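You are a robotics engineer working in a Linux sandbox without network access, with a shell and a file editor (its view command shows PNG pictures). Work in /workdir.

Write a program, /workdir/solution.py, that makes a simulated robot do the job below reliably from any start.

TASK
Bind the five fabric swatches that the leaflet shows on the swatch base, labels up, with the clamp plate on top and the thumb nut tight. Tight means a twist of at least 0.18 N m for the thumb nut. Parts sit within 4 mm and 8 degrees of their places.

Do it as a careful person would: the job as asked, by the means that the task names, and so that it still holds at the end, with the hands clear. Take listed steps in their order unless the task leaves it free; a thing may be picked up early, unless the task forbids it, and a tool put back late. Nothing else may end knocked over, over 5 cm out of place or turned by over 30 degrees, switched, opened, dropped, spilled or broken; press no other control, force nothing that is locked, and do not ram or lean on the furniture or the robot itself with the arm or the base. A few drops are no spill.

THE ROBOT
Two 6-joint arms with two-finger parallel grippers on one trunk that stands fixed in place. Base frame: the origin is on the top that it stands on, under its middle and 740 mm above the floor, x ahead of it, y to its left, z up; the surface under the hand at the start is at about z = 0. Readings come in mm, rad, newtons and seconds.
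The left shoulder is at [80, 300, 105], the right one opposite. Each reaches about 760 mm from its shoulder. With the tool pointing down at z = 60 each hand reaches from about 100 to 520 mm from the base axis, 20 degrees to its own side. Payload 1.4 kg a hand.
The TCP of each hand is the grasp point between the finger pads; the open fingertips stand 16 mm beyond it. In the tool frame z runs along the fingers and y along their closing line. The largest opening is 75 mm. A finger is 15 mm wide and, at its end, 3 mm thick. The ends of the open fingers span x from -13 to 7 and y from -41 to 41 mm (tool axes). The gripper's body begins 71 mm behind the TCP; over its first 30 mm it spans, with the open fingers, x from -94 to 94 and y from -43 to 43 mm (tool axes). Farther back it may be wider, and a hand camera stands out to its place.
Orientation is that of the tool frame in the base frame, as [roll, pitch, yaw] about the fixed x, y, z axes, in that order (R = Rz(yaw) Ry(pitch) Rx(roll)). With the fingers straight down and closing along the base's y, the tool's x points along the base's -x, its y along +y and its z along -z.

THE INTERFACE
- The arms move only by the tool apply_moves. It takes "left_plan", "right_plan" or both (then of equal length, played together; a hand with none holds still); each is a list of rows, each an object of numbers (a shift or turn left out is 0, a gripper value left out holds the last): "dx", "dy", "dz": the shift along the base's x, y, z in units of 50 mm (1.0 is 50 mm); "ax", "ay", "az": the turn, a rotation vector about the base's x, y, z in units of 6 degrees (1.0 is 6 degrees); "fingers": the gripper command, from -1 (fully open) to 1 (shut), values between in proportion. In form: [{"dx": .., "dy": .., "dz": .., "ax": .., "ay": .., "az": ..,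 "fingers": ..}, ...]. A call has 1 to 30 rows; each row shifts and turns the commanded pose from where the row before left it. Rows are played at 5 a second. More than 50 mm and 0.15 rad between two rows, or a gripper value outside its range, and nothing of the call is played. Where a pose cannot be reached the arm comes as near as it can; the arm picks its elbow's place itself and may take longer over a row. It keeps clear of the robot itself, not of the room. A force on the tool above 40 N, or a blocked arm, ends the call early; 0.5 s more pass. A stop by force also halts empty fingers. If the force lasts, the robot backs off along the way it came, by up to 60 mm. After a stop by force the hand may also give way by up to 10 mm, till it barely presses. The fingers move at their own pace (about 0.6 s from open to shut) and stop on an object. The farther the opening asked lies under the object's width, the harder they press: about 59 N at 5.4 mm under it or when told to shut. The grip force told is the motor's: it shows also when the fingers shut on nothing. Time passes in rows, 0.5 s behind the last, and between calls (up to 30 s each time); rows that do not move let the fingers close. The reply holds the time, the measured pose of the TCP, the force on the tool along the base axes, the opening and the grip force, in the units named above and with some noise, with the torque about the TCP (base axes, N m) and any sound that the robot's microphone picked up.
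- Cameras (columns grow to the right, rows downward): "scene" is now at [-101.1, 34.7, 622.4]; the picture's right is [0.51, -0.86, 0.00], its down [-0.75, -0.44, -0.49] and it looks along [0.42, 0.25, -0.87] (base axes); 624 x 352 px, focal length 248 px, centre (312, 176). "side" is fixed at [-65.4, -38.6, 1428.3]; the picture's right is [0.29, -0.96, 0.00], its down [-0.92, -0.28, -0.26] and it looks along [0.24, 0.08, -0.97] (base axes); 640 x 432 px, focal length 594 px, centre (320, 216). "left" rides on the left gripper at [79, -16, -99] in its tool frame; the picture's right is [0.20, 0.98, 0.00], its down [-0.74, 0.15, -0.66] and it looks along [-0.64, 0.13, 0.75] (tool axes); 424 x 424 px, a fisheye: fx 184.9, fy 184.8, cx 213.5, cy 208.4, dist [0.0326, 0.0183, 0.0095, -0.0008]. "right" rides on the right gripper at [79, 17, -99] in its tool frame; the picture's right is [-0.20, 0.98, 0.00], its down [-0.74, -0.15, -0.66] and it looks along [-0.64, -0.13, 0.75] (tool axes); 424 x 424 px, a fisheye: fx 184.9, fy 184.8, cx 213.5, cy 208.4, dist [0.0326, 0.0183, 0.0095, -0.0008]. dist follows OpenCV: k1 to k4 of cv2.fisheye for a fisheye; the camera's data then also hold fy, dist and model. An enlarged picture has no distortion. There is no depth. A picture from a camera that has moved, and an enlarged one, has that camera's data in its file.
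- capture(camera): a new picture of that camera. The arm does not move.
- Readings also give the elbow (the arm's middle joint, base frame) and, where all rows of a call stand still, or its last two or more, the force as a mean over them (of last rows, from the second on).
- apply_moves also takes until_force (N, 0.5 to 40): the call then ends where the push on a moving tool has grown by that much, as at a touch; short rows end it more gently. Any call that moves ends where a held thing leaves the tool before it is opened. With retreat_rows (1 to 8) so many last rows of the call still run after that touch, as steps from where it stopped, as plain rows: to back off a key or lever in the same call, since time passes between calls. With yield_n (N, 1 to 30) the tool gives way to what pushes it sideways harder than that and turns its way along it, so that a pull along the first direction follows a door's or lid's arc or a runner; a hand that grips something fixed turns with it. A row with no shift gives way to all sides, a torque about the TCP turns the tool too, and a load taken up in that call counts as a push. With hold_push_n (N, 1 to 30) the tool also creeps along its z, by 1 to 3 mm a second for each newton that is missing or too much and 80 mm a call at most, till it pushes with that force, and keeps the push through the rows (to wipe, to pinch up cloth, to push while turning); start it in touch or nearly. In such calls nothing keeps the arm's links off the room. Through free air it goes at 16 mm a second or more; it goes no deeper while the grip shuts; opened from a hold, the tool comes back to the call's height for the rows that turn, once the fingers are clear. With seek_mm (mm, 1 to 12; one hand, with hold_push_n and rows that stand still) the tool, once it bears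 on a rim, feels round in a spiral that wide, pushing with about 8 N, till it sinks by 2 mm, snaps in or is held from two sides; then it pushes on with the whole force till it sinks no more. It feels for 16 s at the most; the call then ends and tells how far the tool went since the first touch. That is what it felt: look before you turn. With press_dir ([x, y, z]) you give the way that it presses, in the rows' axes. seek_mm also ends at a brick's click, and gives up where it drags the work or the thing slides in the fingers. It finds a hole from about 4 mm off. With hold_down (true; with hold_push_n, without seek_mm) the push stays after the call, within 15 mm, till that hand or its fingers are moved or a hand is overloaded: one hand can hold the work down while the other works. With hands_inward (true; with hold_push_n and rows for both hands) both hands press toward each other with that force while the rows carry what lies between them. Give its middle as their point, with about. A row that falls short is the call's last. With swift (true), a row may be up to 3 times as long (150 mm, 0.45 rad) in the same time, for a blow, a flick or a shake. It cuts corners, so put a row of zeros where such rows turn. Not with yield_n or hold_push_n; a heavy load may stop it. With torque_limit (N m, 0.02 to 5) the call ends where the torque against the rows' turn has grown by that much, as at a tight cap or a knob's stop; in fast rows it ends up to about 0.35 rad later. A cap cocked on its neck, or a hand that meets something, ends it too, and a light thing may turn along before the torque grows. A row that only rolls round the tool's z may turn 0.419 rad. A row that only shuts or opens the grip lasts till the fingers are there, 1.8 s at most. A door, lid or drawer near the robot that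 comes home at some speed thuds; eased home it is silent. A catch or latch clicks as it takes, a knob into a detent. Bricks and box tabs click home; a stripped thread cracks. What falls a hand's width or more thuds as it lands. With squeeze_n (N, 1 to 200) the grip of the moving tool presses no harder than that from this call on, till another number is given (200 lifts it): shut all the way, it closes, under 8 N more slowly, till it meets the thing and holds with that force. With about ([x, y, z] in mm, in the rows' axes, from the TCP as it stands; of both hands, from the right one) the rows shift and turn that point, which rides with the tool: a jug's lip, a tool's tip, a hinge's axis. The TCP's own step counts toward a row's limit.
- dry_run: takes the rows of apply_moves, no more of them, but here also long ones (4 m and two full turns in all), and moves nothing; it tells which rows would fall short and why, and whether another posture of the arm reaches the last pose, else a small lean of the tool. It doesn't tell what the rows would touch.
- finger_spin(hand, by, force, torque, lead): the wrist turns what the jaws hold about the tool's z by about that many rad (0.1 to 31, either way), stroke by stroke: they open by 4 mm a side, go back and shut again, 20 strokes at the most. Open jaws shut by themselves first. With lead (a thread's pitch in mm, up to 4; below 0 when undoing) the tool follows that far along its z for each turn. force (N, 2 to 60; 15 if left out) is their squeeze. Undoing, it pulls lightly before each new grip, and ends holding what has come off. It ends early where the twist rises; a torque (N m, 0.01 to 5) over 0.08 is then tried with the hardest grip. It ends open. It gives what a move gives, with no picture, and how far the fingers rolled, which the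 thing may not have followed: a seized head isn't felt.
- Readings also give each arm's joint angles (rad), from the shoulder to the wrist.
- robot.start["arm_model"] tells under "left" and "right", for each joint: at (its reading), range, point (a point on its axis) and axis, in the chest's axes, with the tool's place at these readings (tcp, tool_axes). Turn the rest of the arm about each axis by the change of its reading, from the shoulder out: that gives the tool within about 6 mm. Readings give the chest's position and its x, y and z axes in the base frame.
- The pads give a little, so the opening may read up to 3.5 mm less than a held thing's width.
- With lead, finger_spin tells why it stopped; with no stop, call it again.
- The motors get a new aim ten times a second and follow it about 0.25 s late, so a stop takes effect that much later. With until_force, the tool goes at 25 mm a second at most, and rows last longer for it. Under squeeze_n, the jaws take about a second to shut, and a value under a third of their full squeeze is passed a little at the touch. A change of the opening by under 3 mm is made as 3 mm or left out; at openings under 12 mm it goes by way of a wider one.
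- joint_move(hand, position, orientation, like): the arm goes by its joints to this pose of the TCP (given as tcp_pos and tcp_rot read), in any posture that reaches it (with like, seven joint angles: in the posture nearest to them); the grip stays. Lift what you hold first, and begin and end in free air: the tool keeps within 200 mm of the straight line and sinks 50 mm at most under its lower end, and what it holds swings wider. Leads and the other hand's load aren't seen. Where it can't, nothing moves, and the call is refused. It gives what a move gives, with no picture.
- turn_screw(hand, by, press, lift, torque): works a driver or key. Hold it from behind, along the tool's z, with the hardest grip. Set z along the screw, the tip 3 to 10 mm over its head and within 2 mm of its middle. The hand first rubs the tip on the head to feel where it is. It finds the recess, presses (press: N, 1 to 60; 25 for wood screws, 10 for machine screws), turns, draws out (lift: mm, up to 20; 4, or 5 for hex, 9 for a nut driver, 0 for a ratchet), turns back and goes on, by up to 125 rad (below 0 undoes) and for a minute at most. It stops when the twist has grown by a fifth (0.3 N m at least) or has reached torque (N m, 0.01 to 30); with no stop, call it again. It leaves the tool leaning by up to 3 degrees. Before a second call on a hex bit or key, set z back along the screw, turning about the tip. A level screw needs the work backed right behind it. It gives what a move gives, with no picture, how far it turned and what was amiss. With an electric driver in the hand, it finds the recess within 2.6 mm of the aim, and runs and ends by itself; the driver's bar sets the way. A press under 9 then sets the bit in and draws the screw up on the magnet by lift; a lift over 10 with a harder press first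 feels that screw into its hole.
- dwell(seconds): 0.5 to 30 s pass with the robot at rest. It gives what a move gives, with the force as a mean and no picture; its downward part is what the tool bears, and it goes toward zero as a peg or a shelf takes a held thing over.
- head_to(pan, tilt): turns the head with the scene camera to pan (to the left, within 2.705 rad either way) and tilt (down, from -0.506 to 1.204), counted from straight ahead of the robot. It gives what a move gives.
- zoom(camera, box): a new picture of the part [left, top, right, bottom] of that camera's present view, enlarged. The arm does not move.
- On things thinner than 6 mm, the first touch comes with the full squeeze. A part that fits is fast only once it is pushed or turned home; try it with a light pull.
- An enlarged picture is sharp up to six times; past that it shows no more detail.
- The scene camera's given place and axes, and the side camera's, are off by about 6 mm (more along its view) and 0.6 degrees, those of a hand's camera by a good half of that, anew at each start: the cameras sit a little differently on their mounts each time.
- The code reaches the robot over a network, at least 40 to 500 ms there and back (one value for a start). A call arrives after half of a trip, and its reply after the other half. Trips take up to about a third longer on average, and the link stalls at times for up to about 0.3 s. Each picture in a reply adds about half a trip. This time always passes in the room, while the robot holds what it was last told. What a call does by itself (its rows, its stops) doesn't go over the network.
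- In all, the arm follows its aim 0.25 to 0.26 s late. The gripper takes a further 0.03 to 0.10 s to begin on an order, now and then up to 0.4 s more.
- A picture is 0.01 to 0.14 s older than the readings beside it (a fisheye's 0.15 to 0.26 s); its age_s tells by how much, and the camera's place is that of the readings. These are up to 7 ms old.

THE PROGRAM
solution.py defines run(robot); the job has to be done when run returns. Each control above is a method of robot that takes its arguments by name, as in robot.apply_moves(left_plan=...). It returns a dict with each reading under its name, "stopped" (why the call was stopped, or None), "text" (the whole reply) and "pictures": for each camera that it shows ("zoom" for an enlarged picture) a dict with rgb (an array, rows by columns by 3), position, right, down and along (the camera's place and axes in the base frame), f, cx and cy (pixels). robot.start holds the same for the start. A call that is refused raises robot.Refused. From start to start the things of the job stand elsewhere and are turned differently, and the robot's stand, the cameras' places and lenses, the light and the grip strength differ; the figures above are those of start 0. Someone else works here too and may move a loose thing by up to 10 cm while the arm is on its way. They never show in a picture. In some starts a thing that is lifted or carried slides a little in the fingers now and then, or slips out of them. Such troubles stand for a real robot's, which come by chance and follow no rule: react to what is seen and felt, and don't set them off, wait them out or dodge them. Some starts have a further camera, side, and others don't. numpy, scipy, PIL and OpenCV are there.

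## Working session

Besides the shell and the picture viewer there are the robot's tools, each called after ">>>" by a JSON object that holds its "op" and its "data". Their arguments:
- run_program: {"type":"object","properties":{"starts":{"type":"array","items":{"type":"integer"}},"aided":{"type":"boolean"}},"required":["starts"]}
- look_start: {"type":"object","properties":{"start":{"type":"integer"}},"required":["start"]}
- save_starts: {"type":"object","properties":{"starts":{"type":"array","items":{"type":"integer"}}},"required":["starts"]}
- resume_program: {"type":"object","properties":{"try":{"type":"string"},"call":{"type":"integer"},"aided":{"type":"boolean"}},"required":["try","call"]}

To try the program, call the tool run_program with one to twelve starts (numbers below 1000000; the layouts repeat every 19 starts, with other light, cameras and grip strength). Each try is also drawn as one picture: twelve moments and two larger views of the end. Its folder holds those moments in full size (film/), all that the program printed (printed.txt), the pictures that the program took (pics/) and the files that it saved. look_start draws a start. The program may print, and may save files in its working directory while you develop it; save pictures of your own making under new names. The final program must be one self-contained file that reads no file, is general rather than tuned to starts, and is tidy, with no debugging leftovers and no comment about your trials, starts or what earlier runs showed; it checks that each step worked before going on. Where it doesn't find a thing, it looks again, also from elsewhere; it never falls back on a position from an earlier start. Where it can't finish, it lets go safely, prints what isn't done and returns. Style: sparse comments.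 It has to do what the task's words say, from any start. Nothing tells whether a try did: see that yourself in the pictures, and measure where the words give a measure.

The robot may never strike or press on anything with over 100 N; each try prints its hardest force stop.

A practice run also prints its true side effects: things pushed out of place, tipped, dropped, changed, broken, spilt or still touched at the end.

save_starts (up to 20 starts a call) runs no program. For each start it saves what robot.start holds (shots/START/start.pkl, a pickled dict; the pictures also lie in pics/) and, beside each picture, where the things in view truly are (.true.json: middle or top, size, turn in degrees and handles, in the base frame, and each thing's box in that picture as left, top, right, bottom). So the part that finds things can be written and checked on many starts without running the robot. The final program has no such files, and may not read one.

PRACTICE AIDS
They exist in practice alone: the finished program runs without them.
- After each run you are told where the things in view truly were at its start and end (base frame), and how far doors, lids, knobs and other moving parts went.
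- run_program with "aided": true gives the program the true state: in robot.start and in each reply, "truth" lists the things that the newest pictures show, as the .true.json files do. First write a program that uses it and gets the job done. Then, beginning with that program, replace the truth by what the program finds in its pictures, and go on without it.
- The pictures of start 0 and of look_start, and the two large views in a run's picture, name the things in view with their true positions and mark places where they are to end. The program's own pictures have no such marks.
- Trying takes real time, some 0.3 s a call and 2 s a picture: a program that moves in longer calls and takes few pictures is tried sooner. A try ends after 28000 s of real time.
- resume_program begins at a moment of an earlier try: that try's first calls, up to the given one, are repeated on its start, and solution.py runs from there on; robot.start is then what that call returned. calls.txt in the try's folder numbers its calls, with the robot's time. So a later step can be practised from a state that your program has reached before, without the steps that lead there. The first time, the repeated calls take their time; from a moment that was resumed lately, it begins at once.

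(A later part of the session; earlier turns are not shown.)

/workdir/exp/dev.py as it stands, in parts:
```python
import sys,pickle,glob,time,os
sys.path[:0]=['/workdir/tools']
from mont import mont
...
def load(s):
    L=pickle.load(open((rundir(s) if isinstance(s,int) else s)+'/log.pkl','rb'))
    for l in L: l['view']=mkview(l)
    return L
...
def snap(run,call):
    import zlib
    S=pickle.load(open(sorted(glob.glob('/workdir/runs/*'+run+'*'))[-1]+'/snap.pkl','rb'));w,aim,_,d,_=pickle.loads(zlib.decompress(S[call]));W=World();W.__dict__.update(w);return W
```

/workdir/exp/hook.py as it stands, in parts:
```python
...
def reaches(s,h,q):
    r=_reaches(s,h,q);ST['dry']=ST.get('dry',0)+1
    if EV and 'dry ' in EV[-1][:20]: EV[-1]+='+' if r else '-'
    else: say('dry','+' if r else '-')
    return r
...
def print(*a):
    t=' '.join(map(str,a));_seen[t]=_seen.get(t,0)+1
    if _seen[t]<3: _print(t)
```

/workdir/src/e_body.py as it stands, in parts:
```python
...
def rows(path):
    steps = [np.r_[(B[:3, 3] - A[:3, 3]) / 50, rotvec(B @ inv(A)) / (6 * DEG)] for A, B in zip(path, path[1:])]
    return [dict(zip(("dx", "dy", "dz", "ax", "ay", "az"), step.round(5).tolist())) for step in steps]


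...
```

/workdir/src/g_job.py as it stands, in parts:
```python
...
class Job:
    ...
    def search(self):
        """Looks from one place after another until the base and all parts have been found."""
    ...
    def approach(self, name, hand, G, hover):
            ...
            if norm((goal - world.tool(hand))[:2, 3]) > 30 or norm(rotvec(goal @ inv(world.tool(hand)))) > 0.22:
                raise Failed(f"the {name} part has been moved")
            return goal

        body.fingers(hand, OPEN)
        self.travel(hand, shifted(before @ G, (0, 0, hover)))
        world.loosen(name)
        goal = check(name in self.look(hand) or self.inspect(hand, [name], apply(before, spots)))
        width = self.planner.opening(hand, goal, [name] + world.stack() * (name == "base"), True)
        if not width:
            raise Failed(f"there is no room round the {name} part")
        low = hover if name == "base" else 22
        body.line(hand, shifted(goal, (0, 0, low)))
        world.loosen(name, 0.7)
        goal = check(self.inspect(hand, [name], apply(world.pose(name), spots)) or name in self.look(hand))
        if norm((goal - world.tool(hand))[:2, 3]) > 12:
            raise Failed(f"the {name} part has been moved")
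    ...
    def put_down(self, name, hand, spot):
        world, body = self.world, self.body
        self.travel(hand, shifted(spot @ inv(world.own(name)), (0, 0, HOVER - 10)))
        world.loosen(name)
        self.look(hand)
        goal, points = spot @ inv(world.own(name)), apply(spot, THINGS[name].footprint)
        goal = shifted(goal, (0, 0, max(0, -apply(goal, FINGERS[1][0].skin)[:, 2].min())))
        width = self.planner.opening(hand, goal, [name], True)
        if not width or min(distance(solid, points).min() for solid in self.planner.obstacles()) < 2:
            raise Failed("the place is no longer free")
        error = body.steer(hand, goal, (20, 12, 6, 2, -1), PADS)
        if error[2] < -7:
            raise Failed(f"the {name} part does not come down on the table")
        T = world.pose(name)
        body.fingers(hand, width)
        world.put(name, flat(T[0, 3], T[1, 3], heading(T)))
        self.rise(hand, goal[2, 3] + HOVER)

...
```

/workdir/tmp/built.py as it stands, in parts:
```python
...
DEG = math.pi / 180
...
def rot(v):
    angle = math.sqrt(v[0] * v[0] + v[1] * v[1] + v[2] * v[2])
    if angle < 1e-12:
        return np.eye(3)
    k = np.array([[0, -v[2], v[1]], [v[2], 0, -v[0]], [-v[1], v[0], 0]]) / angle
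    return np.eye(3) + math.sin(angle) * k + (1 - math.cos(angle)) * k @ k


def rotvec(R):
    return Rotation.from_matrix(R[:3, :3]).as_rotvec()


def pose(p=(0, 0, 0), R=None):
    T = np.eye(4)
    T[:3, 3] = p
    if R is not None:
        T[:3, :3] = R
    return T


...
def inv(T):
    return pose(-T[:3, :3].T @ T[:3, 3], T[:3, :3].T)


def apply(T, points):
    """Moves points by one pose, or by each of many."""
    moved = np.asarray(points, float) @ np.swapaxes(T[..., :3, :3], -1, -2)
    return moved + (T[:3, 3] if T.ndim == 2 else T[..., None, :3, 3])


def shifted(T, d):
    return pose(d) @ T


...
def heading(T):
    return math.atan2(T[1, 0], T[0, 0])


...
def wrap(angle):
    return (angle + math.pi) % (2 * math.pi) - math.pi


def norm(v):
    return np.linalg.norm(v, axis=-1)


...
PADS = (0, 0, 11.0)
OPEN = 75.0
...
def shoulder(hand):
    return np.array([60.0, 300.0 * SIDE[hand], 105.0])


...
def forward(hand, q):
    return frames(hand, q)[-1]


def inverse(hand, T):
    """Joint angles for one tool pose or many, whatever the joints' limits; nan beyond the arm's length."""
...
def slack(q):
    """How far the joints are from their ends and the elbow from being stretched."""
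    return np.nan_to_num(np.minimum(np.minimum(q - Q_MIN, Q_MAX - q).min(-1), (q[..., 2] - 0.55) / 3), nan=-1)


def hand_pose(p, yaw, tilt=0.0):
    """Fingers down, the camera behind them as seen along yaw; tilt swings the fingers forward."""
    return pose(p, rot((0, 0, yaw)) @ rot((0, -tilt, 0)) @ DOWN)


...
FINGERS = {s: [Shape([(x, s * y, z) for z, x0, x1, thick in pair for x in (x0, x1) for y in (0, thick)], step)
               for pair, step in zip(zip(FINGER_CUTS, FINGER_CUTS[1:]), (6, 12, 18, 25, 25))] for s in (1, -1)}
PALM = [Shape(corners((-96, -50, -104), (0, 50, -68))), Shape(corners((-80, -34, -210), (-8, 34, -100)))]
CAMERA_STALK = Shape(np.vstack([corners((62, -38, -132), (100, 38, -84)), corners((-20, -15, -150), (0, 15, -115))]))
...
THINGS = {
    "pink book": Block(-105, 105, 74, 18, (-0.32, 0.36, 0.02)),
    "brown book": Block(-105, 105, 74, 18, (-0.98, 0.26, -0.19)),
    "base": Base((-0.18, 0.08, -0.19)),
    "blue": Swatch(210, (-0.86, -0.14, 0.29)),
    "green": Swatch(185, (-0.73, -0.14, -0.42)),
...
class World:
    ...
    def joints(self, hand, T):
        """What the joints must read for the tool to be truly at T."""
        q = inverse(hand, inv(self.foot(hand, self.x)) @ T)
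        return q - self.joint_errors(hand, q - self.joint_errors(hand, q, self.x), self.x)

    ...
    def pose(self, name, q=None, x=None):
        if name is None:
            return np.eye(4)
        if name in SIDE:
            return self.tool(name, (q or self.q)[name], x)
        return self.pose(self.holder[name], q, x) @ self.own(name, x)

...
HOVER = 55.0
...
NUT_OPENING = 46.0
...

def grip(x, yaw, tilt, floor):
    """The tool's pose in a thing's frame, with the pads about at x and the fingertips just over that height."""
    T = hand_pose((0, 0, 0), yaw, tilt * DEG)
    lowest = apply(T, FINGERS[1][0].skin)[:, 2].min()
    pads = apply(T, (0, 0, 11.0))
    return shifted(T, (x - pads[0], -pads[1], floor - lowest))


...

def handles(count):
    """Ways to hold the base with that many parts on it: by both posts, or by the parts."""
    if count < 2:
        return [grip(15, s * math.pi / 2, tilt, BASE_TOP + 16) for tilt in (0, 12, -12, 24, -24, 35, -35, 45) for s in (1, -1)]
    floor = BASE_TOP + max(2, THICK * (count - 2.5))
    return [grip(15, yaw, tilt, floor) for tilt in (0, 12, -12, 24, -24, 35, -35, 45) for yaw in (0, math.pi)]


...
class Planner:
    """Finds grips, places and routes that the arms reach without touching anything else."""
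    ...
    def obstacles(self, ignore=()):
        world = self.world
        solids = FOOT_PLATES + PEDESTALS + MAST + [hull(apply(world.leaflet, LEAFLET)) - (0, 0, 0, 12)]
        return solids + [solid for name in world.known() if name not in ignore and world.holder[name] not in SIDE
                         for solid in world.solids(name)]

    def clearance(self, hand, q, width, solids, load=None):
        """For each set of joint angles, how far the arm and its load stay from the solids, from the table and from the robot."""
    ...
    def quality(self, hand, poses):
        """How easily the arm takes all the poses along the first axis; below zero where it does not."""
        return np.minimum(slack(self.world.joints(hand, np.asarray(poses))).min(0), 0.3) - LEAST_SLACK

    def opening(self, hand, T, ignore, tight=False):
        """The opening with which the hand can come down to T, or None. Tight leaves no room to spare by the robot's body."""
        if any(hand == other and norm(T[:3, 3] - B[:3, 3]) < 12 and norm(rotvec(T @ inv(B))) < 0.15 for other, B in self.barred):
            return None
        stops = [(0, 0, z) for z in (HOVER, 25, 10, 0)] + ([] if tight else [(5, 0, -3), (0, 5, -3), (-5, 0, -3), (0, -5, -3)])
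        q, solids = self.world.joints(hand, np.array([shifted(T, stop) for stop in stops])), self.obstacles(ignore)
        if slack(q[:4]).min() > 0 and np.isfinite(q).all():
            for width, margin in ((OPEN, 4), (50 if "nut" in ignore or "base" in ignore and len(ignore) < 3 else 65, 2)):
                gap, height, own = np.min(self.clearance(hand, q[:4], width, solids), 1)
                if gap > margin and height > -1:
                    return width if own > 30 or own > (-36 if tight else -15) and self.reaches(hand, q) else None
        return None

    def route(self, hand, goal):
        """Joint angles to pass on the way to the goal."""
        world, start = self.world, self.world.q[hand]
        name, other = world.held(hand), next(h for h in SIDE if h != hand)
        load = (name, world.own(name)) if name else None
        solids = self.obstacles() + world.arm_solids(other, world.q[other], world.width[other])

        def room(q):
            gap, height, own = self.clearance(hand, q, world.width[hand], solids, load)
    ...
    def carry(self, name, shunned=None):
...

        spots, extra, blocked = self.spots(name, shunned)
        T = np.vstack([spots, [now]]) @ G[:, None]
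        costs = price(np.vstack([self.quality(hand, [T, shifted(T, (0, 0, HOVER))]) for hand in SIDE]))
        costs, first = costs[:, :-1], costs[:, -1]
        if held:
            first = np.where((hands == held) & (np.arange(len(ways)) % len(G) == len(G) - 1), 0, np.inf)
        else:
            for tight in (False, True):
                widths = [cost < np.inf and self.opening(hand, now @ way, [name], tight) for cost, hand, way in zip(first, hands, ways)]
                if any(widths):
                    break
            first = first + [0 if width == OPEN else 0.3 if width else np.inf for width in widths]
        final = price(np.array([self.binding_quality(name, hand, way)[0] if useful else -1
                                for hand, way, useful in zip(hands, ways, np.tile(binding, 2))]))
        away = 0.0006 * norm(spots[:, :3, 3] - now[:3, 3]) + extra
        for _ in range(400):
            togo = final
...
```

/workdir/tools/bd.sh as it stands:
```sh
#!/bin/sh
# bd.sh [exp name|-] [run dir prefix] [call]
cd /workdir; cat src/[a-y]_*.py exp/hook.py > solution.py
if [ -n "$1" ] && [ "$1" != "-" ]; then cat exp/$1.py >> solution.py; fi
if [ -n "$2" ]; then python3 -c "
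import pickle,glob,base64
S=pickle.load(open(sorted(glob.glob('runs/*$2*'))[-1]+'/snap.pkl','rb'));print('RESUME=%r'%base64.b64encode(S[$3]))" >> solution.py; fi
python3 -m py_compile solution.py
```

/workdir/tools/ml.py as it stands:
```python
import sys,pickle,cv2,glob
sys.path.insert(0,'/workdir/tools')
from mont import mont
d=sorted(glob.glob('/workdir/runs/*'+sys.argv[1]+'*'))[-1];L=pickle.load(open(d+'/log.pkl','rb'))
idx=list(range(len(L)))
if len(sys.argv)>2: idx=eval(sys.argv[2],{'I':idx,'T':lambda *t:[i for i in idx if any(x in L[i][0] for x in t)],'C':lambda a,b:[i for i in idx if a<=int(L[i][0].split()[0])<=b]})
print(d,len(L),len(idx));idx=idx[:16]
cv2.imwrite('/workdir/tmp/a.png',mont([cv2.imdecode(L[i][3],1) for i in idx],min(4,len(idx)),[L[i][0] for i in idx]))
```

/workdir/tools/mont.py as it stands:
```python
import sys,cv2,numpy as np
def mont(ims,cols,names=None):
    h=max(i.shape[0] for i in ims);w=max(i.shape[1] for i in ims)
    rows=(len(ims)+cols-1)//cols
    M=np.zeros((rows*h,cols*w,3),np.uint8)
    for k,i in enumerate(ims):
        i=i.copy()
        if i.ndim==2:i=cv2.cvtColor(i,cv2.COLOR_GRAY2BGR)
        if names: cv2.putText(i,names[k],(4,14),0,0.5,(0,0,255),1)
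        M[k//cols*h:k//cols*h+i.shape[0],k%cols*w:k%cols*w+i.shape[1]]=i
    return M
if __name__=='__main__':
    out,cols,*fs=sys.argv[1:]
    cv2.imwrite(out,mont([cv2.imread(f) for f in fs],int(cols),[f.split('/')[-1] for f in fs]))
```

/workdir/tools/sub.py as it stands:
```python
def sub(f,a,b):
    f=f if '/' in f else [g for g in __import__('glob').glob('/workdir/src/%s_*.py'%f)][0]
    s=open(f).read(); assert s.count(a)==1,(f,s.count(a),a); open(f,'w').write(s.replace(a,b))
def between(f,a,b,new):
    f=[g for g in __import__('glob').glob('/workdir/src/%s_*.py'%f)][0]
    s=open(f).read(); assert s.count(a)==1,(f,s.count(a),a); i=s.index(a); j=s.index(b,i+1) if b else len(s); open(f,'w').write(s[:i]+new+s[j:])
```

```bash
cd /workdir; d=runs/034_start47; n=$(grep -n "take nut" $d/events.txt | head -1 | cut -d: -f1); sed -n "$((n-3)),$((n+22))p" $d/events.txt | cut -c1-200; echo; grep -B8 -A3 "blue part is not" $d/events.txt | cut -c1-200; echo; grep -A45 -m1 "take nut" runs/028_start47/events.txt | cut -c1-160 | head -32;  grep -B4 -A22 "STOP" runs/034_start55/events.txt | cut -c1-160 | head -40
```

```text
 543  641.3  inspect ['base', 'plate'] True [-0.32 -0.62 68.02] [0.01 0.   1.74]
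 543  641.3 == step
 544  641.3 dry ------+++
 552  641.3 take nut right (5.6,-2.0,18.5|160.0)
 553  645.6   route right 3 [[381.0, -131.0, 117.0], [290.0, -284.0, 120.0], [121.0, -376.0, 74.0]]
 555  650.5   study right nut | lost pink book
 556  650.5   dry -
 556  650.5   FAIL there is no room round the nut part
 556  650.5 recover
 557  652.1 == step
 558  652.1 dry ----
 561  652.1 recover
 562  655.9 == step
 563  655.9 dry -----
 567  655.9 recover
 568  659.6 == step
 569  659.6 dry -----
 573  659.6 recover
 574  663.4 == step
 575  663.4 dry -----
 579  663.4 recover
 580  667.0 == step
 581  667.0 dry -----
 585  667.0 recover
 586  670.8 == step
 587  670.8 dry -----

  50   94.9  study right bas gre pur bro | lost pink book
  50   94.9 == step
  51   94.9 dry ++
  52   94.9 take blue right (17.3,-0.0,17.8|-0.0)
  53   97.0   route right 3 [[384.0, -129.0, 109.0], [406.0, -191.0, 115.0], [415.0, -419.0, 73.0]]
  55  101.3    doubt ['blue']
  55  101.3   study right pur bro pla | lost pink book
  56  101.3   inspect ['blue'] {'blue': False}
  56  101.3   FAIL the blue part is not where it was
  56  101.3 recover
  58  104.7 == step
  58  104.7 search

 425  557.1 take nut right (6.0,0.0,18.5|180.0)
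 426  561.6   route right 3 [[390.0, -132.0, 120.0], [283.0, -305.0, 117.0], [121.0, -375.0, 74.0]]
 428  566.3   study right bas nut | lost pink book
 430  566.3   FAIL there is no room round the nut part
 430  566.3 recover
 431  568.2 == step
 444  568.2 take nut right (5.6,-2.0,18.5|160.0)
 445  572.8   route right 3 [[124.0, -375.0, 73.0], [135.0, -394.0, 88.0], [119.0, -376.0, 74.0]]
 447  575.8   study right bas nut | lost pink book
 450  577.8   inspect ['nut'] True
 455  582.4  round [ 1.5   0.41 -0.76] F [1.1, -2.0, 5.2] trim [-0.2   2.04 -2.86]
 456  583.8  fingers 0 -> 24.1 54.1
 457  586.1 put_down nut right (193.3,-376.5,0.0|101.2)
 457  586.1  route right 3 [[126.0, -378.0, 67.0], [168.0, -387.0, 67.0], [194.0, -371.0, 64.0]]
 459  590.9  study right pur nut | lost pink book
 466  600.4 == step
 466  600.4 take nut right (0.0,0.0,18.0|-40.0)
 467  603.3   route right 4 [[193.0, -372.0, 74.0], [214.0, -416.0, 71.0], [199.0, -349.0, 72.0], [193.0, -377.0, 73.0]]
 470  612.2   study right pur nut | lost pink book
 472  614.2   inspect ['nut'] {'nut': False}
 473  614.2   study right pur nut | lost pink book
 478  619.2  round [-0.08  0.35 -0.09] F [-1.8, 0.6, 2.5] trim [ 0.43 -0.09 -2.02]
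 479  620.6  fingers 0 -> 24.8 54.1
 480  622.8 sight nut right
 482  626.6  study right bas bro cre pla nut | lost pink book
 484  628.4  inspect ['base', 'nut'] True [25.91  1.84 99.25] [-0.41 -0.53  0.34]
 491  636.1 peck 0 nut [0. 4.] 0.0 at [0.29 4.12] sunk 1.2 now [ 0.8   3.99 85.85] [-0.66  0.23  0.23] Fz 9.9
 511  655.0 peck 0 nut [0. 0.] 0.0 at [0.05 0.45] sunk 4.7 now [ 0.8   0.04 82.3 ] [-0.36  0.18  0.65] Fz 13.3
 511  655.0 start_nut right
 515  672.2  turn 224 -16 Tz 0.12 w 24.8 z 81.1
 516  674.2 == step
 517  675.2   SOUND right hand out of reach, approached as far as the arm can: row 2 (row 2: joint 6 at its end (1 is at the shoulder); short by 1.0 mm and 0.12
 478  518.3  inspect ['base', 'nut'] True [-23.63 -12.74  97.52] [ 0.08  1.07 -0.18]
 493  533.7 peck 0 nut [0. 4.] 0.0 at [-1.25  3.57] sunk 0.7 now [-1.76  3.22 86.35] [ 0.17  0.23 -0.04] Fz 12.4
 512  552.9 peck 0 nut [0. 0.] 0.0 at [-0.2  -0.07] sunk 3.4 now [ 0.09 -0.13 83.6 ] [ 0.05  0.24 -0.4 ] Fz 10.4
 512  552.9 start_nut right
 513  556.7   STOP stopped in row 17 (right hand): the held thing left the tool; the commanded pose is now the measured one
 513  556.7   FAIL stopped in row 17 (right hand): the held thing left the tool; the commanded pose is now the measured one
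 513  556.7 recover
 516  561.0 == step
 517  562.3 route right 3 [[327.0, -21.0, 122.0], [324.0, -47.0, 141.0], [314.0, -33.0, 135.0]]
 519  567.0 inspect ['base', 'nut'] True [-0.08  0.   84.51] [ 0.01 -0.02 -0.  ]
 526  574.6 fingers 0 -> 24.4 53.9
 528  587.3 turn 120 -120 Tz 0.09 w 24.4 z 84.5
 529  589.4 == step
 532  598.5 inspect ['base', 'nut'] True [-0.05 -0.19 83.35] [ 0.02 -0.04  0.  ]
 536  603.2 fingers 0 -> 24.1 54.1
 538  615.9 turn 120 -120 Tz 0.03 w 24.1 z 83.3
 539  617.6 == step
 542  626.5 inspect ['base', 'nut'] True [-0.07 -0.12 82.67] [ 0.03 -0.03 -0.  ]
 546  630.8 fingers 0 -> 24.4 54.1
 548  643.5 turn 120 -120 Tz 0.03 w 24.1 z 82.7
 549  644.8 == step
 552  653.7 inspect ['base', 'nut'] True [-0.07 -0.11 81.89] [ 0.02 -0.03  0.  ]
 556  657.9 fingers 0 -> 24.1 54.2
 558  670.7 turn 120 -120 Tz 0.04 w 24.1 z 81.9
 559  671.9 == step
 562  680.9 inspect ['base', 'nut'] True [-0.1  -0.08 81.21] [ 0.01 -0.02 -0.  ]
 566  685.2 fingers 0 -> 24.1 53.9
```

```bash
cd /workdir; cat > exp/d5.py <<'E'
def EXPERIMENT(j):
    W,B=j.world,j.body;R=B.robot;h='right';out=[]
    d=np.array([61,-72,0.]);d/=norm(d);az=math.atan2(d[1],d[0]);rs=np.arange(130,58,-6)
    for yaw in np.arange(-150,151,15):
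      for tilt in (0,12,-12,24,-24,35,-35,45,55,65):
        for side in (0,-12,12):
          T=hand_pose((0,0,0),az+yaw*DEG,tilt*DEG)@pose(R=rot((side*DEG,0,0)))
          low=min(apply(T@pose((0,s*13,0)),sh.skin)[:,2].min() for s in(1,-1) for sh in FINGERS[s]);pads=apply(T,PADS);T=shifted(T,(-pads[0],-pads[1],1-low))
          res=[]
          for z in (0,25,50):
            Ts=np.array([shifted(T,shoulder(h)*(1,1,0)+d*r+(0,0,z)) for r in rs]);q=inverse(h,Ts);ok=slack(q)>0.0
            n=len(rs) if ok.all() else ok.argmin()
            if n<4: res.append(999);break
            lead=np.linspace(W.q[h],q[0],5)[1:];t=R.dry_run(right_plan=rows([B.aim[h],*forward(h,np.vstack([lead,q[:n]]))]))['text']
            m=re.search(r'short: row ([\d, ]+)',t);bad=[int(x)-5 for x in re.findall(r'\d+',m[1]) if int(x)>4] if m else []
            k=min(bad+[n]);res.append(int(rs[k-1]) if k else 999)
            if res[-1]>112: break
          if len(res)==3: out.append((max(res),yaw,tilt,side,res,round(pads[2]+1-low,1),q[min(n-1,6)].round(2).tolist()))
    pickle.dump(out,open('scan.pkl','wb'))
E
tools/bd.sh d5
```

```text
(no output)
```

>>> {"op": "run_program", "data": {"starts": [0]}}

```text
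start 0: the program ran to its end; ended at 26 s after 481 calls; force stops 0; side effects: none; picture: runs/035_start0/film.png
truly, at the start (base frame, mm): swatch base middle [400.0, 224.0, 44.0], turned -89.0 degrees; blue swatch middle [400.0, -116.0, 5.0], turned -95.0 degrees; green swatch middle [366.0, 333.0, 5.0], turned 92.0 degrees; orange swatch middle [348.0, 511.0, 5.0], turned -89.0 degrees; brown swatch middle [304.0, 94.0, 5.0], turned 64.0 degrees; cream swatch middle [372.0, 436.0, 5.0], turned 86.0 degrees; clamp plate middle [200.0, -188.0, 5.0], turned -13.0 degrees; thumb nut middle [90.0, 135.0, 7.0], turned 74.0 degrees; pink catalogue middle [404.0, -355.0, 9.0], turned -93.0 degrees; leaflet middle [650.0, 277.0, 133.0], turned -90.0 degrees; purple swatch middle [354.0, -20.0, 5.0], turned 90.0 degrees; grey swatch middle [354.0, 600.0, 5.0], turned 90.0 degrees
truly, at the end (base frame, mm): swatch base middle [400.0, 224.0, 44.0], turned -89.0 degrees; blue swatch middle [400.0, -116.0, 5.0], turned -95.0 degrees; green swatch middle [366.0, 333.0, 5.0], turned 92.0 degrees; orange swatch middle [348.0, 511.0, 5.0], turned -89.0 degrees; brown swatch middle [304.0, 94.0, 5.0], turned 64.0 degrees; cream swatch middle [372.0, 436.0, 5.0], turned 86.0 degrees; clamp plate middle [200.0, -188.0, 5.0], turned -13.0 degrees; thumb nut middle [90.0, 135.0, 7.0], turned 74.0 degrees; pink catalogue middle [404.0, -355.0, 9.0], turned -93.0 degrees; leaflet middle [650.0, 277.0, 133.0], turned -90.0 degrees; purple swatch middle [354.0, -20.0, 5.0], turned 90.0 degrees; grey swatch middle [354.0, 600.0, 5.0], turned 90.0 degrees
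END 0 calls 481 pecks 0 0 real 56
```

```bash
cd /workdir; python3 - <<'E'
import pickle,glob
O=pickle.load(open(sorted(glob.glob('runs/035*/scan.pkl'))[-1],'rb'));print(len(O))
import numpy as np
for side in (0,12,-12):
  print('side',side);print('     ',*['%4d'%y for y in range(-150,151,15)])
  for t in (-35,-24,-12,0,12,24,35,45,55,65):
    d={int(o[1]):o[0] for o in O if o[2]==t and o[3]==side}
    if d: print('%5d'%t,*['%4s'%d.get(y,'.') for y in range(-150,151,15)])
for o in sorted(O,key=lambda o:o[0])[:6]: print(o)
E
```

```text
45
side 0
      -150 -135 -120 -105  -90  -75  -60  -45  -30  -15    0   15   30   45   60   75   90  105  120  135  150
  -35    .    .    .    .    .    .    .    .    .  112  106   94   94  100  100  106    .    .    .    .    .
  -24    .    .    .    .    .    .    .    .    .  112  112    .    .    .  106  112    .    .    .    .    .
  -12    .    .    .    .    .    .    .    .    .  112    .    .    .    .  106    .    .    .    .    .    .
side 12
      -150 -135 -120 -105  -90  -75  -60  -45  -30  -15    0   15   30   45   60   75   90  105  120  135  150
  -35    .    .    .    .    .    .    .    .    .  112  100   94  106    .    .    .    .    .    .    .    .
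  -24    .    .    .    .    .    .    .    .    .  112  100    .    .    .    .    .    .    .    .    .    .
  -12    .    .    .    .    .    .    .    .    .  112    .    .    .    .    .    .    .    .    .    .    .
    0    .    .    .    .    .    .    .    .    .  112    .    .    .    .    .    .    .    .    .    .    .
side -12
      -150 -135 -120 -105  -90  -75  -60  -45  -30  -15    0   15   30   45   60   75   90  105  120  135  150
  -35    .    .    .    .    .    .    .    .    .  118  106  100   88   82   88   94  106    .    .    .    .
  -24    .    .    .    .    .    .    .    .    .  118  112  106  100   94   94  100  112    .    .    .    .
  -12    .    .    .    .    .    .    .    .    .    .    .    .    .   88  100  106  112    .    .    .    .
    0    .    .    .    .    .    .    .    .    .    .    .    .    .  100  106  112    .    .    .    .    .
   12    .    .    .    .    .    .    .    .    .    .    .    .    .  112    .    .    .    .    .    .    .
(82, np.int64(45), -35, -12, [82, 76, 82], np.float64(12.0), [-0.56, 0.13, 2.22, 1.43, 1.64, -0.38])
(88, np.int64(30), -35, -12, [82, 88, 88], np.float64(12.0), [-0.71, 0.15, 2.19, 1.44, 1.58, -0.3])
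(88, np.int64(45), -12, -12, [88, 88, 88], np.float64(11.3), [-0.7, -0.24, 2.33, 1.35, 1.52, -0.6])
(88, np.int64(60), -35, -12, [82, 82, 88], np.float64(12.0), [-0.4, 0.09, 2.26, 1.42, 1.7, -0.47])
(94, np.int64(15), -35, 0, [94, 94, 88], np.float64(9.4), [-0.71, 0.13, 2.21, 1.41, 1.63, -0.09])
(94, np.int64(15), -35, 12, [94, 88, 88], np.float64(12.0), [-0.55, 0.12, 2.22, 1.42, 1.75, 0.05])
```

```bash
cd /workdir; cat > tmp/ed.py <<'E'
import sys;sys.path.insert(0,'/workdir/tools')
from sub import *
sub('a',"PALM = [","TIPS = np.vstack([FINGERS[s][0].skin + (0, 18 * s, 0) for s in FINGERS])\nPALM = [")
between('f',"def grip(x","def handles(",'''def grip(x, yaw, tilt, floor, lean=0):
    """The tool's pose in a thing's frame, with the pads about at x and the fingertips just over that height."""
    T = hand_pose((0, 0, 0), yaw, tilt * DEG) @ pose(R=rot((lean * DEG, 0, 0)))
    pads = apply(T, PADS)
    return shifted(T, (x - pads[0], -pads[1], floor - apply(T, TIPS)[:, 2].min()))


def grips(name, floor):
    """All ways to hold a part, what each costs, and which of them can set it on the posts."""
    if name == "nut":
        slants = [(tilt, 0) for tilt in (0, 18, -18, 33, -33)] + list(itertools.product((-14, -33), (12, -12)))
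        ways = [(0, yaw, *slant) for yaw in np.arange(0, 360, 20) * DEG for slant in slants]
    else:
        end = THINGS[name].hi[0]
        places = [15] + ([-5, 35] if name == "plate" else [-5, *np.linspace(45, end - 20, int(end / 45))])
        ways = [(x, yaw, tilt, 0) for x in places for yaw in (0, math.pi) for tilt in (0, 12, -12, 24, -24, 35, -35)]
    poses = np.array([grip(x, yaw, tilt, floor, lean) for x, yaw, tilt, lean in ways])
    x, _, tilt, lean = np.array(ways).T
    return poses, 0.004 * abs(tilt) + 0.05 * abs(lean), tilt == 0 if name == "nut" else (x == 15) & (abs(tilt) < 30)


''')
between('f',"    def opening(","    def route(",'''    def opening(self, hand, T, ignore, spare=5):
        """The opening with which the hand can come down to T, with that much room to spare by the robot's body; or None."""
        if any(hand == other and norm(T[:3, 3] - B[:3, 3]) < 12 and norm(rotvec(T @ inv(B))) < 0.15 for other, B in self.barred):
            return None
        stops = [(0, 0, z) for z in (HOVER, 25, 10, 0)] + [spare * np.array([x, y, -0.5]) for x, y in ((1, 0), (0, 1), (-1, 0), (0, -1))]
        q, solids = self.world.joints(hand, np.array([shifted(T, stop) for stop in stops])), self.obstacles(ignore)
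        if slack(q).min() > 0:
            for width, margin in ((OPEN, 4), (NUT_OPENING if "nut" in ignore else 50 if "base" in ignore and len(ignore) < 3 else 65, 2)):
                gap, height, own = np.min(self.clearance(hand, q[:4], width, solids), 1)
                if gap > margin and height > -1:
                    return width if own > 30 or own > -36 and self.reaches(hand, q) else None
        return None

''')
sub('f',"for tight in (False, True):","for spare in (6, 3, 0):")
sub('f',"[name], tight) for","[name], spare) for")
sub('g','''(name == "base"), True)''','''(name == "base"), 0)''')
sub('g',"goal, [name], True)","goal, [name], 0)")
sub('g',"-apply(goal, FINGERS[1][0].skin)[:, 2].min()","-apply(goal, TIPS)[:, 2].min()")
E
python3 tmp/ed.py; cd exp; cat > t17.py <<'E'
from dev import *
W=snap('034_start47',557);P=Planner(W,lambda h,q:True);now=W.pose('nut');print(now[:3,3]);az=math.atan2(-72,61)
G,c,b=grips('nut',1.)
for g in G:
    T=now@g;qq=P.quality('right',[T,shifted(T,(0,0,HOVER))])
    if qq>0:
        q=W.joints('right',np.array([shifted(T,(0,0,z)) for z in (55,25,10,0)]));k=np.argmin(abs(G-g).sum((1,2)))
        print('yaw %4.0f'%(wrap(heading(now)+k//9*20*DEG-az)/DEG),k%9,'q %.2f'%qq,np.min(P.clearance('right',q,46,P.obstacles(['nut'])),1).round(),P.opening('right',T,['nut'],6))
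E
OMP_NUM_THREADS=1 python3 t17.py; cd ..; python3 tools/ml.py 034_start47 'C(55,56)'
```

```text
[ 114.7  -372.11    0.  ]
yaw   50 0 q 0.19 [ 11.   1. -25.] 75.0
yaw   50 1 q 0.18 [ -4.   1. -24.] None
yaw   50 2 q 0.13 [ 10.   1. -28.] 75.0
yaw   50 3 q 0.05 [ -8.   1. -38.] None
yaw   50 4 q 0.06 [  9.   1. -27.] 75.0
yaw   50 5 q 0.15 [  9.  -0. -40.] None
yaw   50 6 q 0.08 [  9.  -0. -14.] 46.0
yaw   50 7 q 0.07 [  6.   0. -36.] None
yaw   50 8 q 0.01 [  6.   0. -16.] 46.0
yaw   70 0 q 0.16 [  2.   1. -13.] 46.0
yaw   70 1 q 0.12 [  2.   1. -22.] None
yaw   70 2 q 0.13 [  1.   1. -15.] None
yaw   70 4 q 0.08 [  2.   1. -18.] 46.0
yaw   70 5 q 0.14 [  1.  -0. -27.] None
yaw   70 6 q 0.07 [ 8. -0. -2.] 46.0
yaw   70 7 q 0.09 [  1.   0. -33.] None
yaw   70 8 q 0.03 [ 7.  0. -7.] 46.0
yaw   90 0 q 0.12 [ -1.   1. -21.] None
yaw   90 1 q 0.05 [ -1.   1. -16.] None
yaw   90 2 q 0.12 [ -2.   1. -17.] None
yaw   90 4 q 0.10 [ -1.   1. -12.] None
yaw   90 5 q 0.12 [ -5.  -0. -28.] None
yaw   90 6 q 0.06 [ 6. -0. -9.] 46.0
yaw   90 7 q 0.10 [ -4.   0. -27.] None
yaw   90 8 q 0.04 [ 4.  0. -7.] 46.0
yaw  110 0 q 0.08 [ -1.   1. -20.] None
yaw  110 2 q 0.09 [ -2.   1. -22.] None
yaw  110 4 q 0.09 [ -1.   1. -21.] None
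yaw  110 5 q 0.06 [ -6.  -0. -35.] None
yaw  110 6 q 0.04 [  5.  -0. -12.] 46.0
yaw  110 7 q 0.07 [ -7.   0. -31.] None
yaw  110 8 q 0.05 [  4.   0. -16.] 46.0
yaw  130 0 q 0.02 [ -9.   1. -29.] None
yaw  130 2 q 0.03 [-19.   1. -34.] None
yaw  130 4 q 0.05 [-16.   1. -35.] None
yaw  130 6 q 0.01 [ -6.  -0. -22.] None
yaw  130 8 q 0.04 [ -6.   0. -19.] None
yaw -130 0 q 0.00 [ -6.   1. -33.] None
yaw -130 2 q 0.01 [-11.   1. -39.] None
yaw -130 4 q 0.02 [-12.   1. -36.] None
yaw -130 7 q 0.03 [ -1.   0. -27.] None
yaw -110 0 q 0.06 [  0.   1. -22.] None
yaw -110 2 q 0.08 [  1.   1. -27.] None
yaw -110 4 q 0.08 [ -1.   1. -24.] None
yaw -110 5 q 0.04 [  5.  -0. -16.] 46.0
yaw -110 6 q 0.04 [ -2.  -0. -38.] None
yaw -110 7 q 0.05 [  4.   0. -13.] 46.0
yaw -110 8 q 0.05 [ -8.   0. -35.] None
yaw  -90 0 q 0.11 [ -1.   1. -20.] None
yaw  -90 1 q 0.02 [ -2.   1. -17.] None
yaw  -90 2 q 0.11 [ -1.   1. -20.] None
yaw  -90 4 q 0.10 [ -2.   1. -17.] None
yaw  -90 5 q 0.06 [  5.  -0. -12.] 46.0
yaw  -90 6 q 0.10 [ -5.  -0. -31.] None
yaw  -90 7 q 0.05 [ 4.  0. -7.] 46.0
yaw  -90 8 q 0.10 [ -2.   0. -29.] None
yaw  -70 0 q 0.15 [ -1.   1. -15.] None
yaw  -70 1 q 0.09 [ -3.   1. -20.] None
yaw  -70 2 q 0.13 [ -2.   1. -11.] None
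yaw  -70 4 q 0.09 [ -2.   1. -13.] None
yaw  -70 5 q 0.07 [ 5. -0. -1.] 46.0
yaw  -70 6 q 0.14 [ -2.  -0. -27.] None
yaw  -70 7 q 0.03 [ 4.  0. -1.] 46.0
yaw  -70 8 q 0.10 [ -2.   0. -30.] None
yaw  -50 0 q 0.18 [ -1.   1. -23.] None
yaw  -50 1 q 0.16 [ -2.   1. -24.] None
yaw  -50 2 q 0.13 [ -2.   1. -20.] None
yaw  -50 3 q 0.01 [ -8.   1. -32.] None
yaw  -50 4 q 0.07 [ -2.   1. -23.] None
yaw  -50 5 q 0.08 [ 5. -0. -6.] 46.0
yaw  -50 6 q 0.15 [ -2.  -0. -38.] None
yaw  -50 7 q 0.02 [  4.   0. -13.] 46.0
yaw  -50 8 q 0.08 [ -2.   0. -34.] None
yaw  -30 0 q 0.20 [ -1.   1. -37.] None
yaw  -30 1 q 0.21 [ -2.   1. -36.] None
yaw  -30 2 q 0.13 [ -2.   1. -40.] None
yaw  -30 3 q 0.10 [ -7.   1. -34.] None
yaw  -30 4 q 0.05 [ -2.   1. -20.] None
yaw  -30 5 q 0.09 [  5.  -0. -23.] 46.0
yaw  -30 6 q 0.14 [ -2.  -0. -40.] None
yaw  -30 7 q 0.01 [  4.   0. -14.] 46.0
yaw  -30 8 q 0.05 [ -2.   0. -26.] None
yaw  -10 0 q 0.21 [ -1.   1. -42.] None
yaw  -10 1 q 0.25 [ -2.   1. -41.] None
yaw  -10 2 q 0.12 [ -2.   1. -31.] None
yaw  -10 3 q 0.17 [-12.   1. -41.] None
yaw  -10 4 q 0.04 [ -1.   1. -13.] None
yaw  -10 5 q 0.10 [  5.  -0. -38.] None
yaw  -10 6 q 0.13 [ -2.  -0. -40.] None
yaw  -10 7 q 0.01 [  4.   0. -12.] 46.0
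yaw  -10 8 q 0.03 [ -2.   0. -13.] None
yaw   10 0 q 0.21 [ -1.   1. -41.] None
yaw   10 1 q 0.25 [ -1.   1. -40.] None
yaw   10 2 q 0.12 [ -2.   1. -30.] None
yaw   10 3 q 0.12 [-12.   1. -40.] None
yaw   10 4 q 0.04 [ -1.   1. -11.] None
yaw   10 5 q 0.12 [  6.  -0. -38.] None
yaw   10 6 q 0.11 [ -2.  -0. -38.] None
yaw   10 7 q 0.02 [  4.   0. -12.] 46.0
yaw   10 8 q 0.01 [ -2.   0. -12.] None
yaw   30 0 q 0.20 [  2.   1. -42.] None
yaw   30 1 q 0.23 [  3.   1. -40.] None
yaw   30 2 q 0.13 [  1.   1. -40.] None
yaw   30 3 q 0.15 [ -7.   1. -36.] None
yaw   30 4 q 0.04 [  2.   1. -18.] 46.0
yaw   30 5 q 0.14 [  8.  -0. -41.] None
yaw   30 6 q 0.10 [  1.  -0. -32.] None
yaw   30 7 q 0.04 [  7.   0. -22.] 46.0
yaw   30 8 q 0.00 [  1.   0. -13.] None
/workdir/runs/034_start47 60 2
```

View /workdir/tmp/a.png

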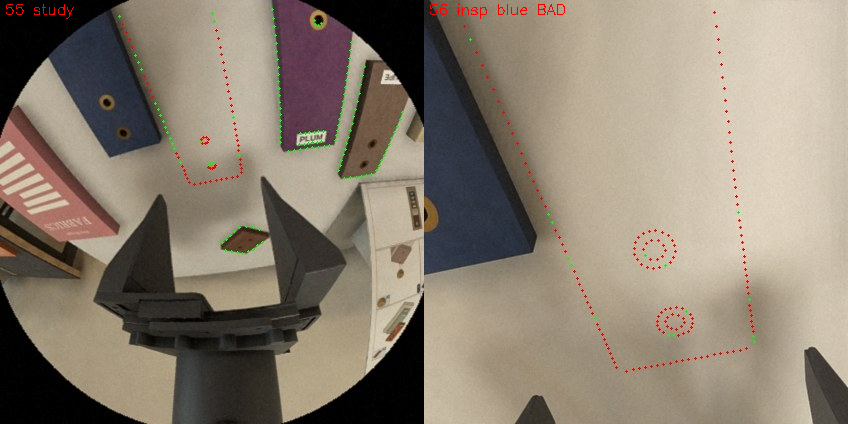

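```bash
cd /workdir; tools/bd.sh - 034_start47 543; grep -n "" runs/034_start47/calls.txt | sed -n '541,545p'
```

```text
541:541 639.5 s apply_moves
542:542 641.3 s apply_moves
543:543 641.4 s zoom
544:544 643.3 s dry_run
545:545 643.6 s dry_run
```

>>> {"op": "resume_program", "data": {"try": "034_start47", "call": 543}}

```text
start 47: the program ran to its end; ended at 1019 s after 300 calls; force stops 0; side effects: none; picture: runs/036_start47/film.png
truly, at the start (base frame, mm): swatch base middle [343.0, -131.0, 44.0], turned -90.0 degrees; blue swatch middle [350.0, -417.0, 5.0], turned -91.0 degrees; green swatch middle [178.0, 39.0, 5.0], turned 9.0 degrees; orange swatch middle [343.0, 217.0, 5.0], turned -87.0 degrees; brown swatch middle [421.0, -240.0, 5.0], turned -90.0 degrees; cream swatch middle [374.0, 70.0, 5.0], turned -15.0 degrees; clamp plate middle [612.0, -404.0, 5.0], turned 50.0 degrees; thumb nut middle [121.0, -372.0, 7.0], turned -153.0 degrees; grey swatch middle [354.0, 300.0, 5.0], turned 90.0 degrees; purple swatch middle [354.0, -320.0, 5.0], turned 90.0 degrees; brown catalogue middle [414.0, 455.0, 9.0], turned -86.0 degrees; leaflet middle [632.0, -27.0, 133.0], turned -97.0 degrees; pink catalogue middle [404.0, -655.0, 9.0], turned -93.0 degrees
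truly, at the end (base frame, mm): swatch base middle [310.0, -132.0, 44.0], turned -90.0 degrees; blue swatch middle [318.0, -131.0, 23.0], turned -91.0 degrees; green swatch middle [330.0, -133.0, 33.0], turned -90.0 degrees; orange swatch middle [342.0, -133.0, 43.0], turned -90.0 degrees; brown swatch middle [356.0, -133.0, 53.0], turned -90.0 degrees; cream swatch middle [367.0, -132.0, 63.0], turned -90.0 degrees; clamp plate middle [388.0, -132.0, 73.0], turned 91.0 degrees; thumb nut middle [403.0, -133.0, 85.0], turned 99.0 degrees; brown catalogue middle [414.0, 455.0, 9.0], turned -86.0 degrees; grey swatch middle [354.0, 300.0, 5.0], turned 90.0 degrees; pink catalogue middle [404.0, -655.0, 9.0], turned -93.0 degrees; purple swatch middle [354.0, -320.0, 5.0], turned 90.0 degrees
Done: the swatches are bound and the nut is tight.
END 7 calls 843 pecks 2 0 real 467
```

```bash
cd /workdir; head -32 runs/036_start47/events.txt | cut -c1-170; tools/bd.sh
```

```text
 543  641.4 == step
 544  641.4 dry ---+-+------------------------+-+++
 578  641.4 take nut right (2.6,-2.3,22.9|180.0)
 579  648.5   route right 4 [[381.0, -131.0, 118.0], [274.0, -325.0, 139.0], [200.0, -399.0, 83.0], [118.0, -376.0, 78.0]]
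 581  653.7   study right cre nut bas | lost pink book
 582  653.7   dry +
 584  655.8   inspect ['nut'] True
 590  661.6  round [-0.18  0.73 -1.04] F [-1.5, -2.7, 4.8] trim [ 3.34  2.75 -1.14]
 591  662.8  fingers 0 -> 25.9 54.0
 592  665.0 put_down nut right (180.9,-377.8,0.0|-77.6)
 592  665.0  route right 4 [[120.0, -375.0, 71.0], [117.0, -411.0, 105.0], [157.0, -425.0, 109.0], [179.0, -382.0, 69.0]]
 594  669.4  study right pur nut | lost pink book
 595  669.4  dry +
 602  679.3 == step
 603  679.3 dry +++++++++++++++-+++-+++--+--++-+-+++++-+++++-++++-+-+--++--+-----++----+++++++++++++++
 688  679.3 take nut right (0.0,0.0,18.0|180.0)
 689  691.0   route right 3 [[180.0, -382.0, 78.0], [209.0, -384.0, 78.0], [181.0, -377.0, 73.0]]
 691  693.0   study right pur nut | lost pink book
 692  693.0   dry +
 694  695.2   inspect ['nut'] True
 699  699.8  round [-0.47  0.38  0.05] F [1.7, 1.5, 2.0] trim [ 1.21 -2.37 -0.86]
 700  701.1  fingers 0 -> 24.5 53.5
 701  703.3 sight nut right
 703  707.1  study right bas gre ora bro cre pla nut | lost pink book
 705  709.1  inspect ['base', 'nut'] True [26.44  4.39 96.03] [ 0.01 -1.16  0.88]
 720  723.6 peck 0 nut [0. 4.] 0.0 at [-0.35  3.76] sunk 0.8 now [-0.58  3.7  86.2 ] [-0.3  -0.36  0.44] Fz 8.8
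 736  739.3 peck 0 nut [0. 0.] 0.0 at [ 0.84 -0.33] sunk 4.6 now [ 1.57 -0.26 82.41] [-0.4  -0.49  0.95] Fz 13.4
 736  739.3 start_nut right
 740  756.1  turn 224 -16 Tz 0.05 w 24.1 z 84.0
 741  758.1 == step
 744  766.9 inspect ['base', 'nut'] True [ 0.33  0.22 84.21] [-0.02 -0.01  0.  ]
 748  771.1 fingers 0 -> 24.5 53.8
```

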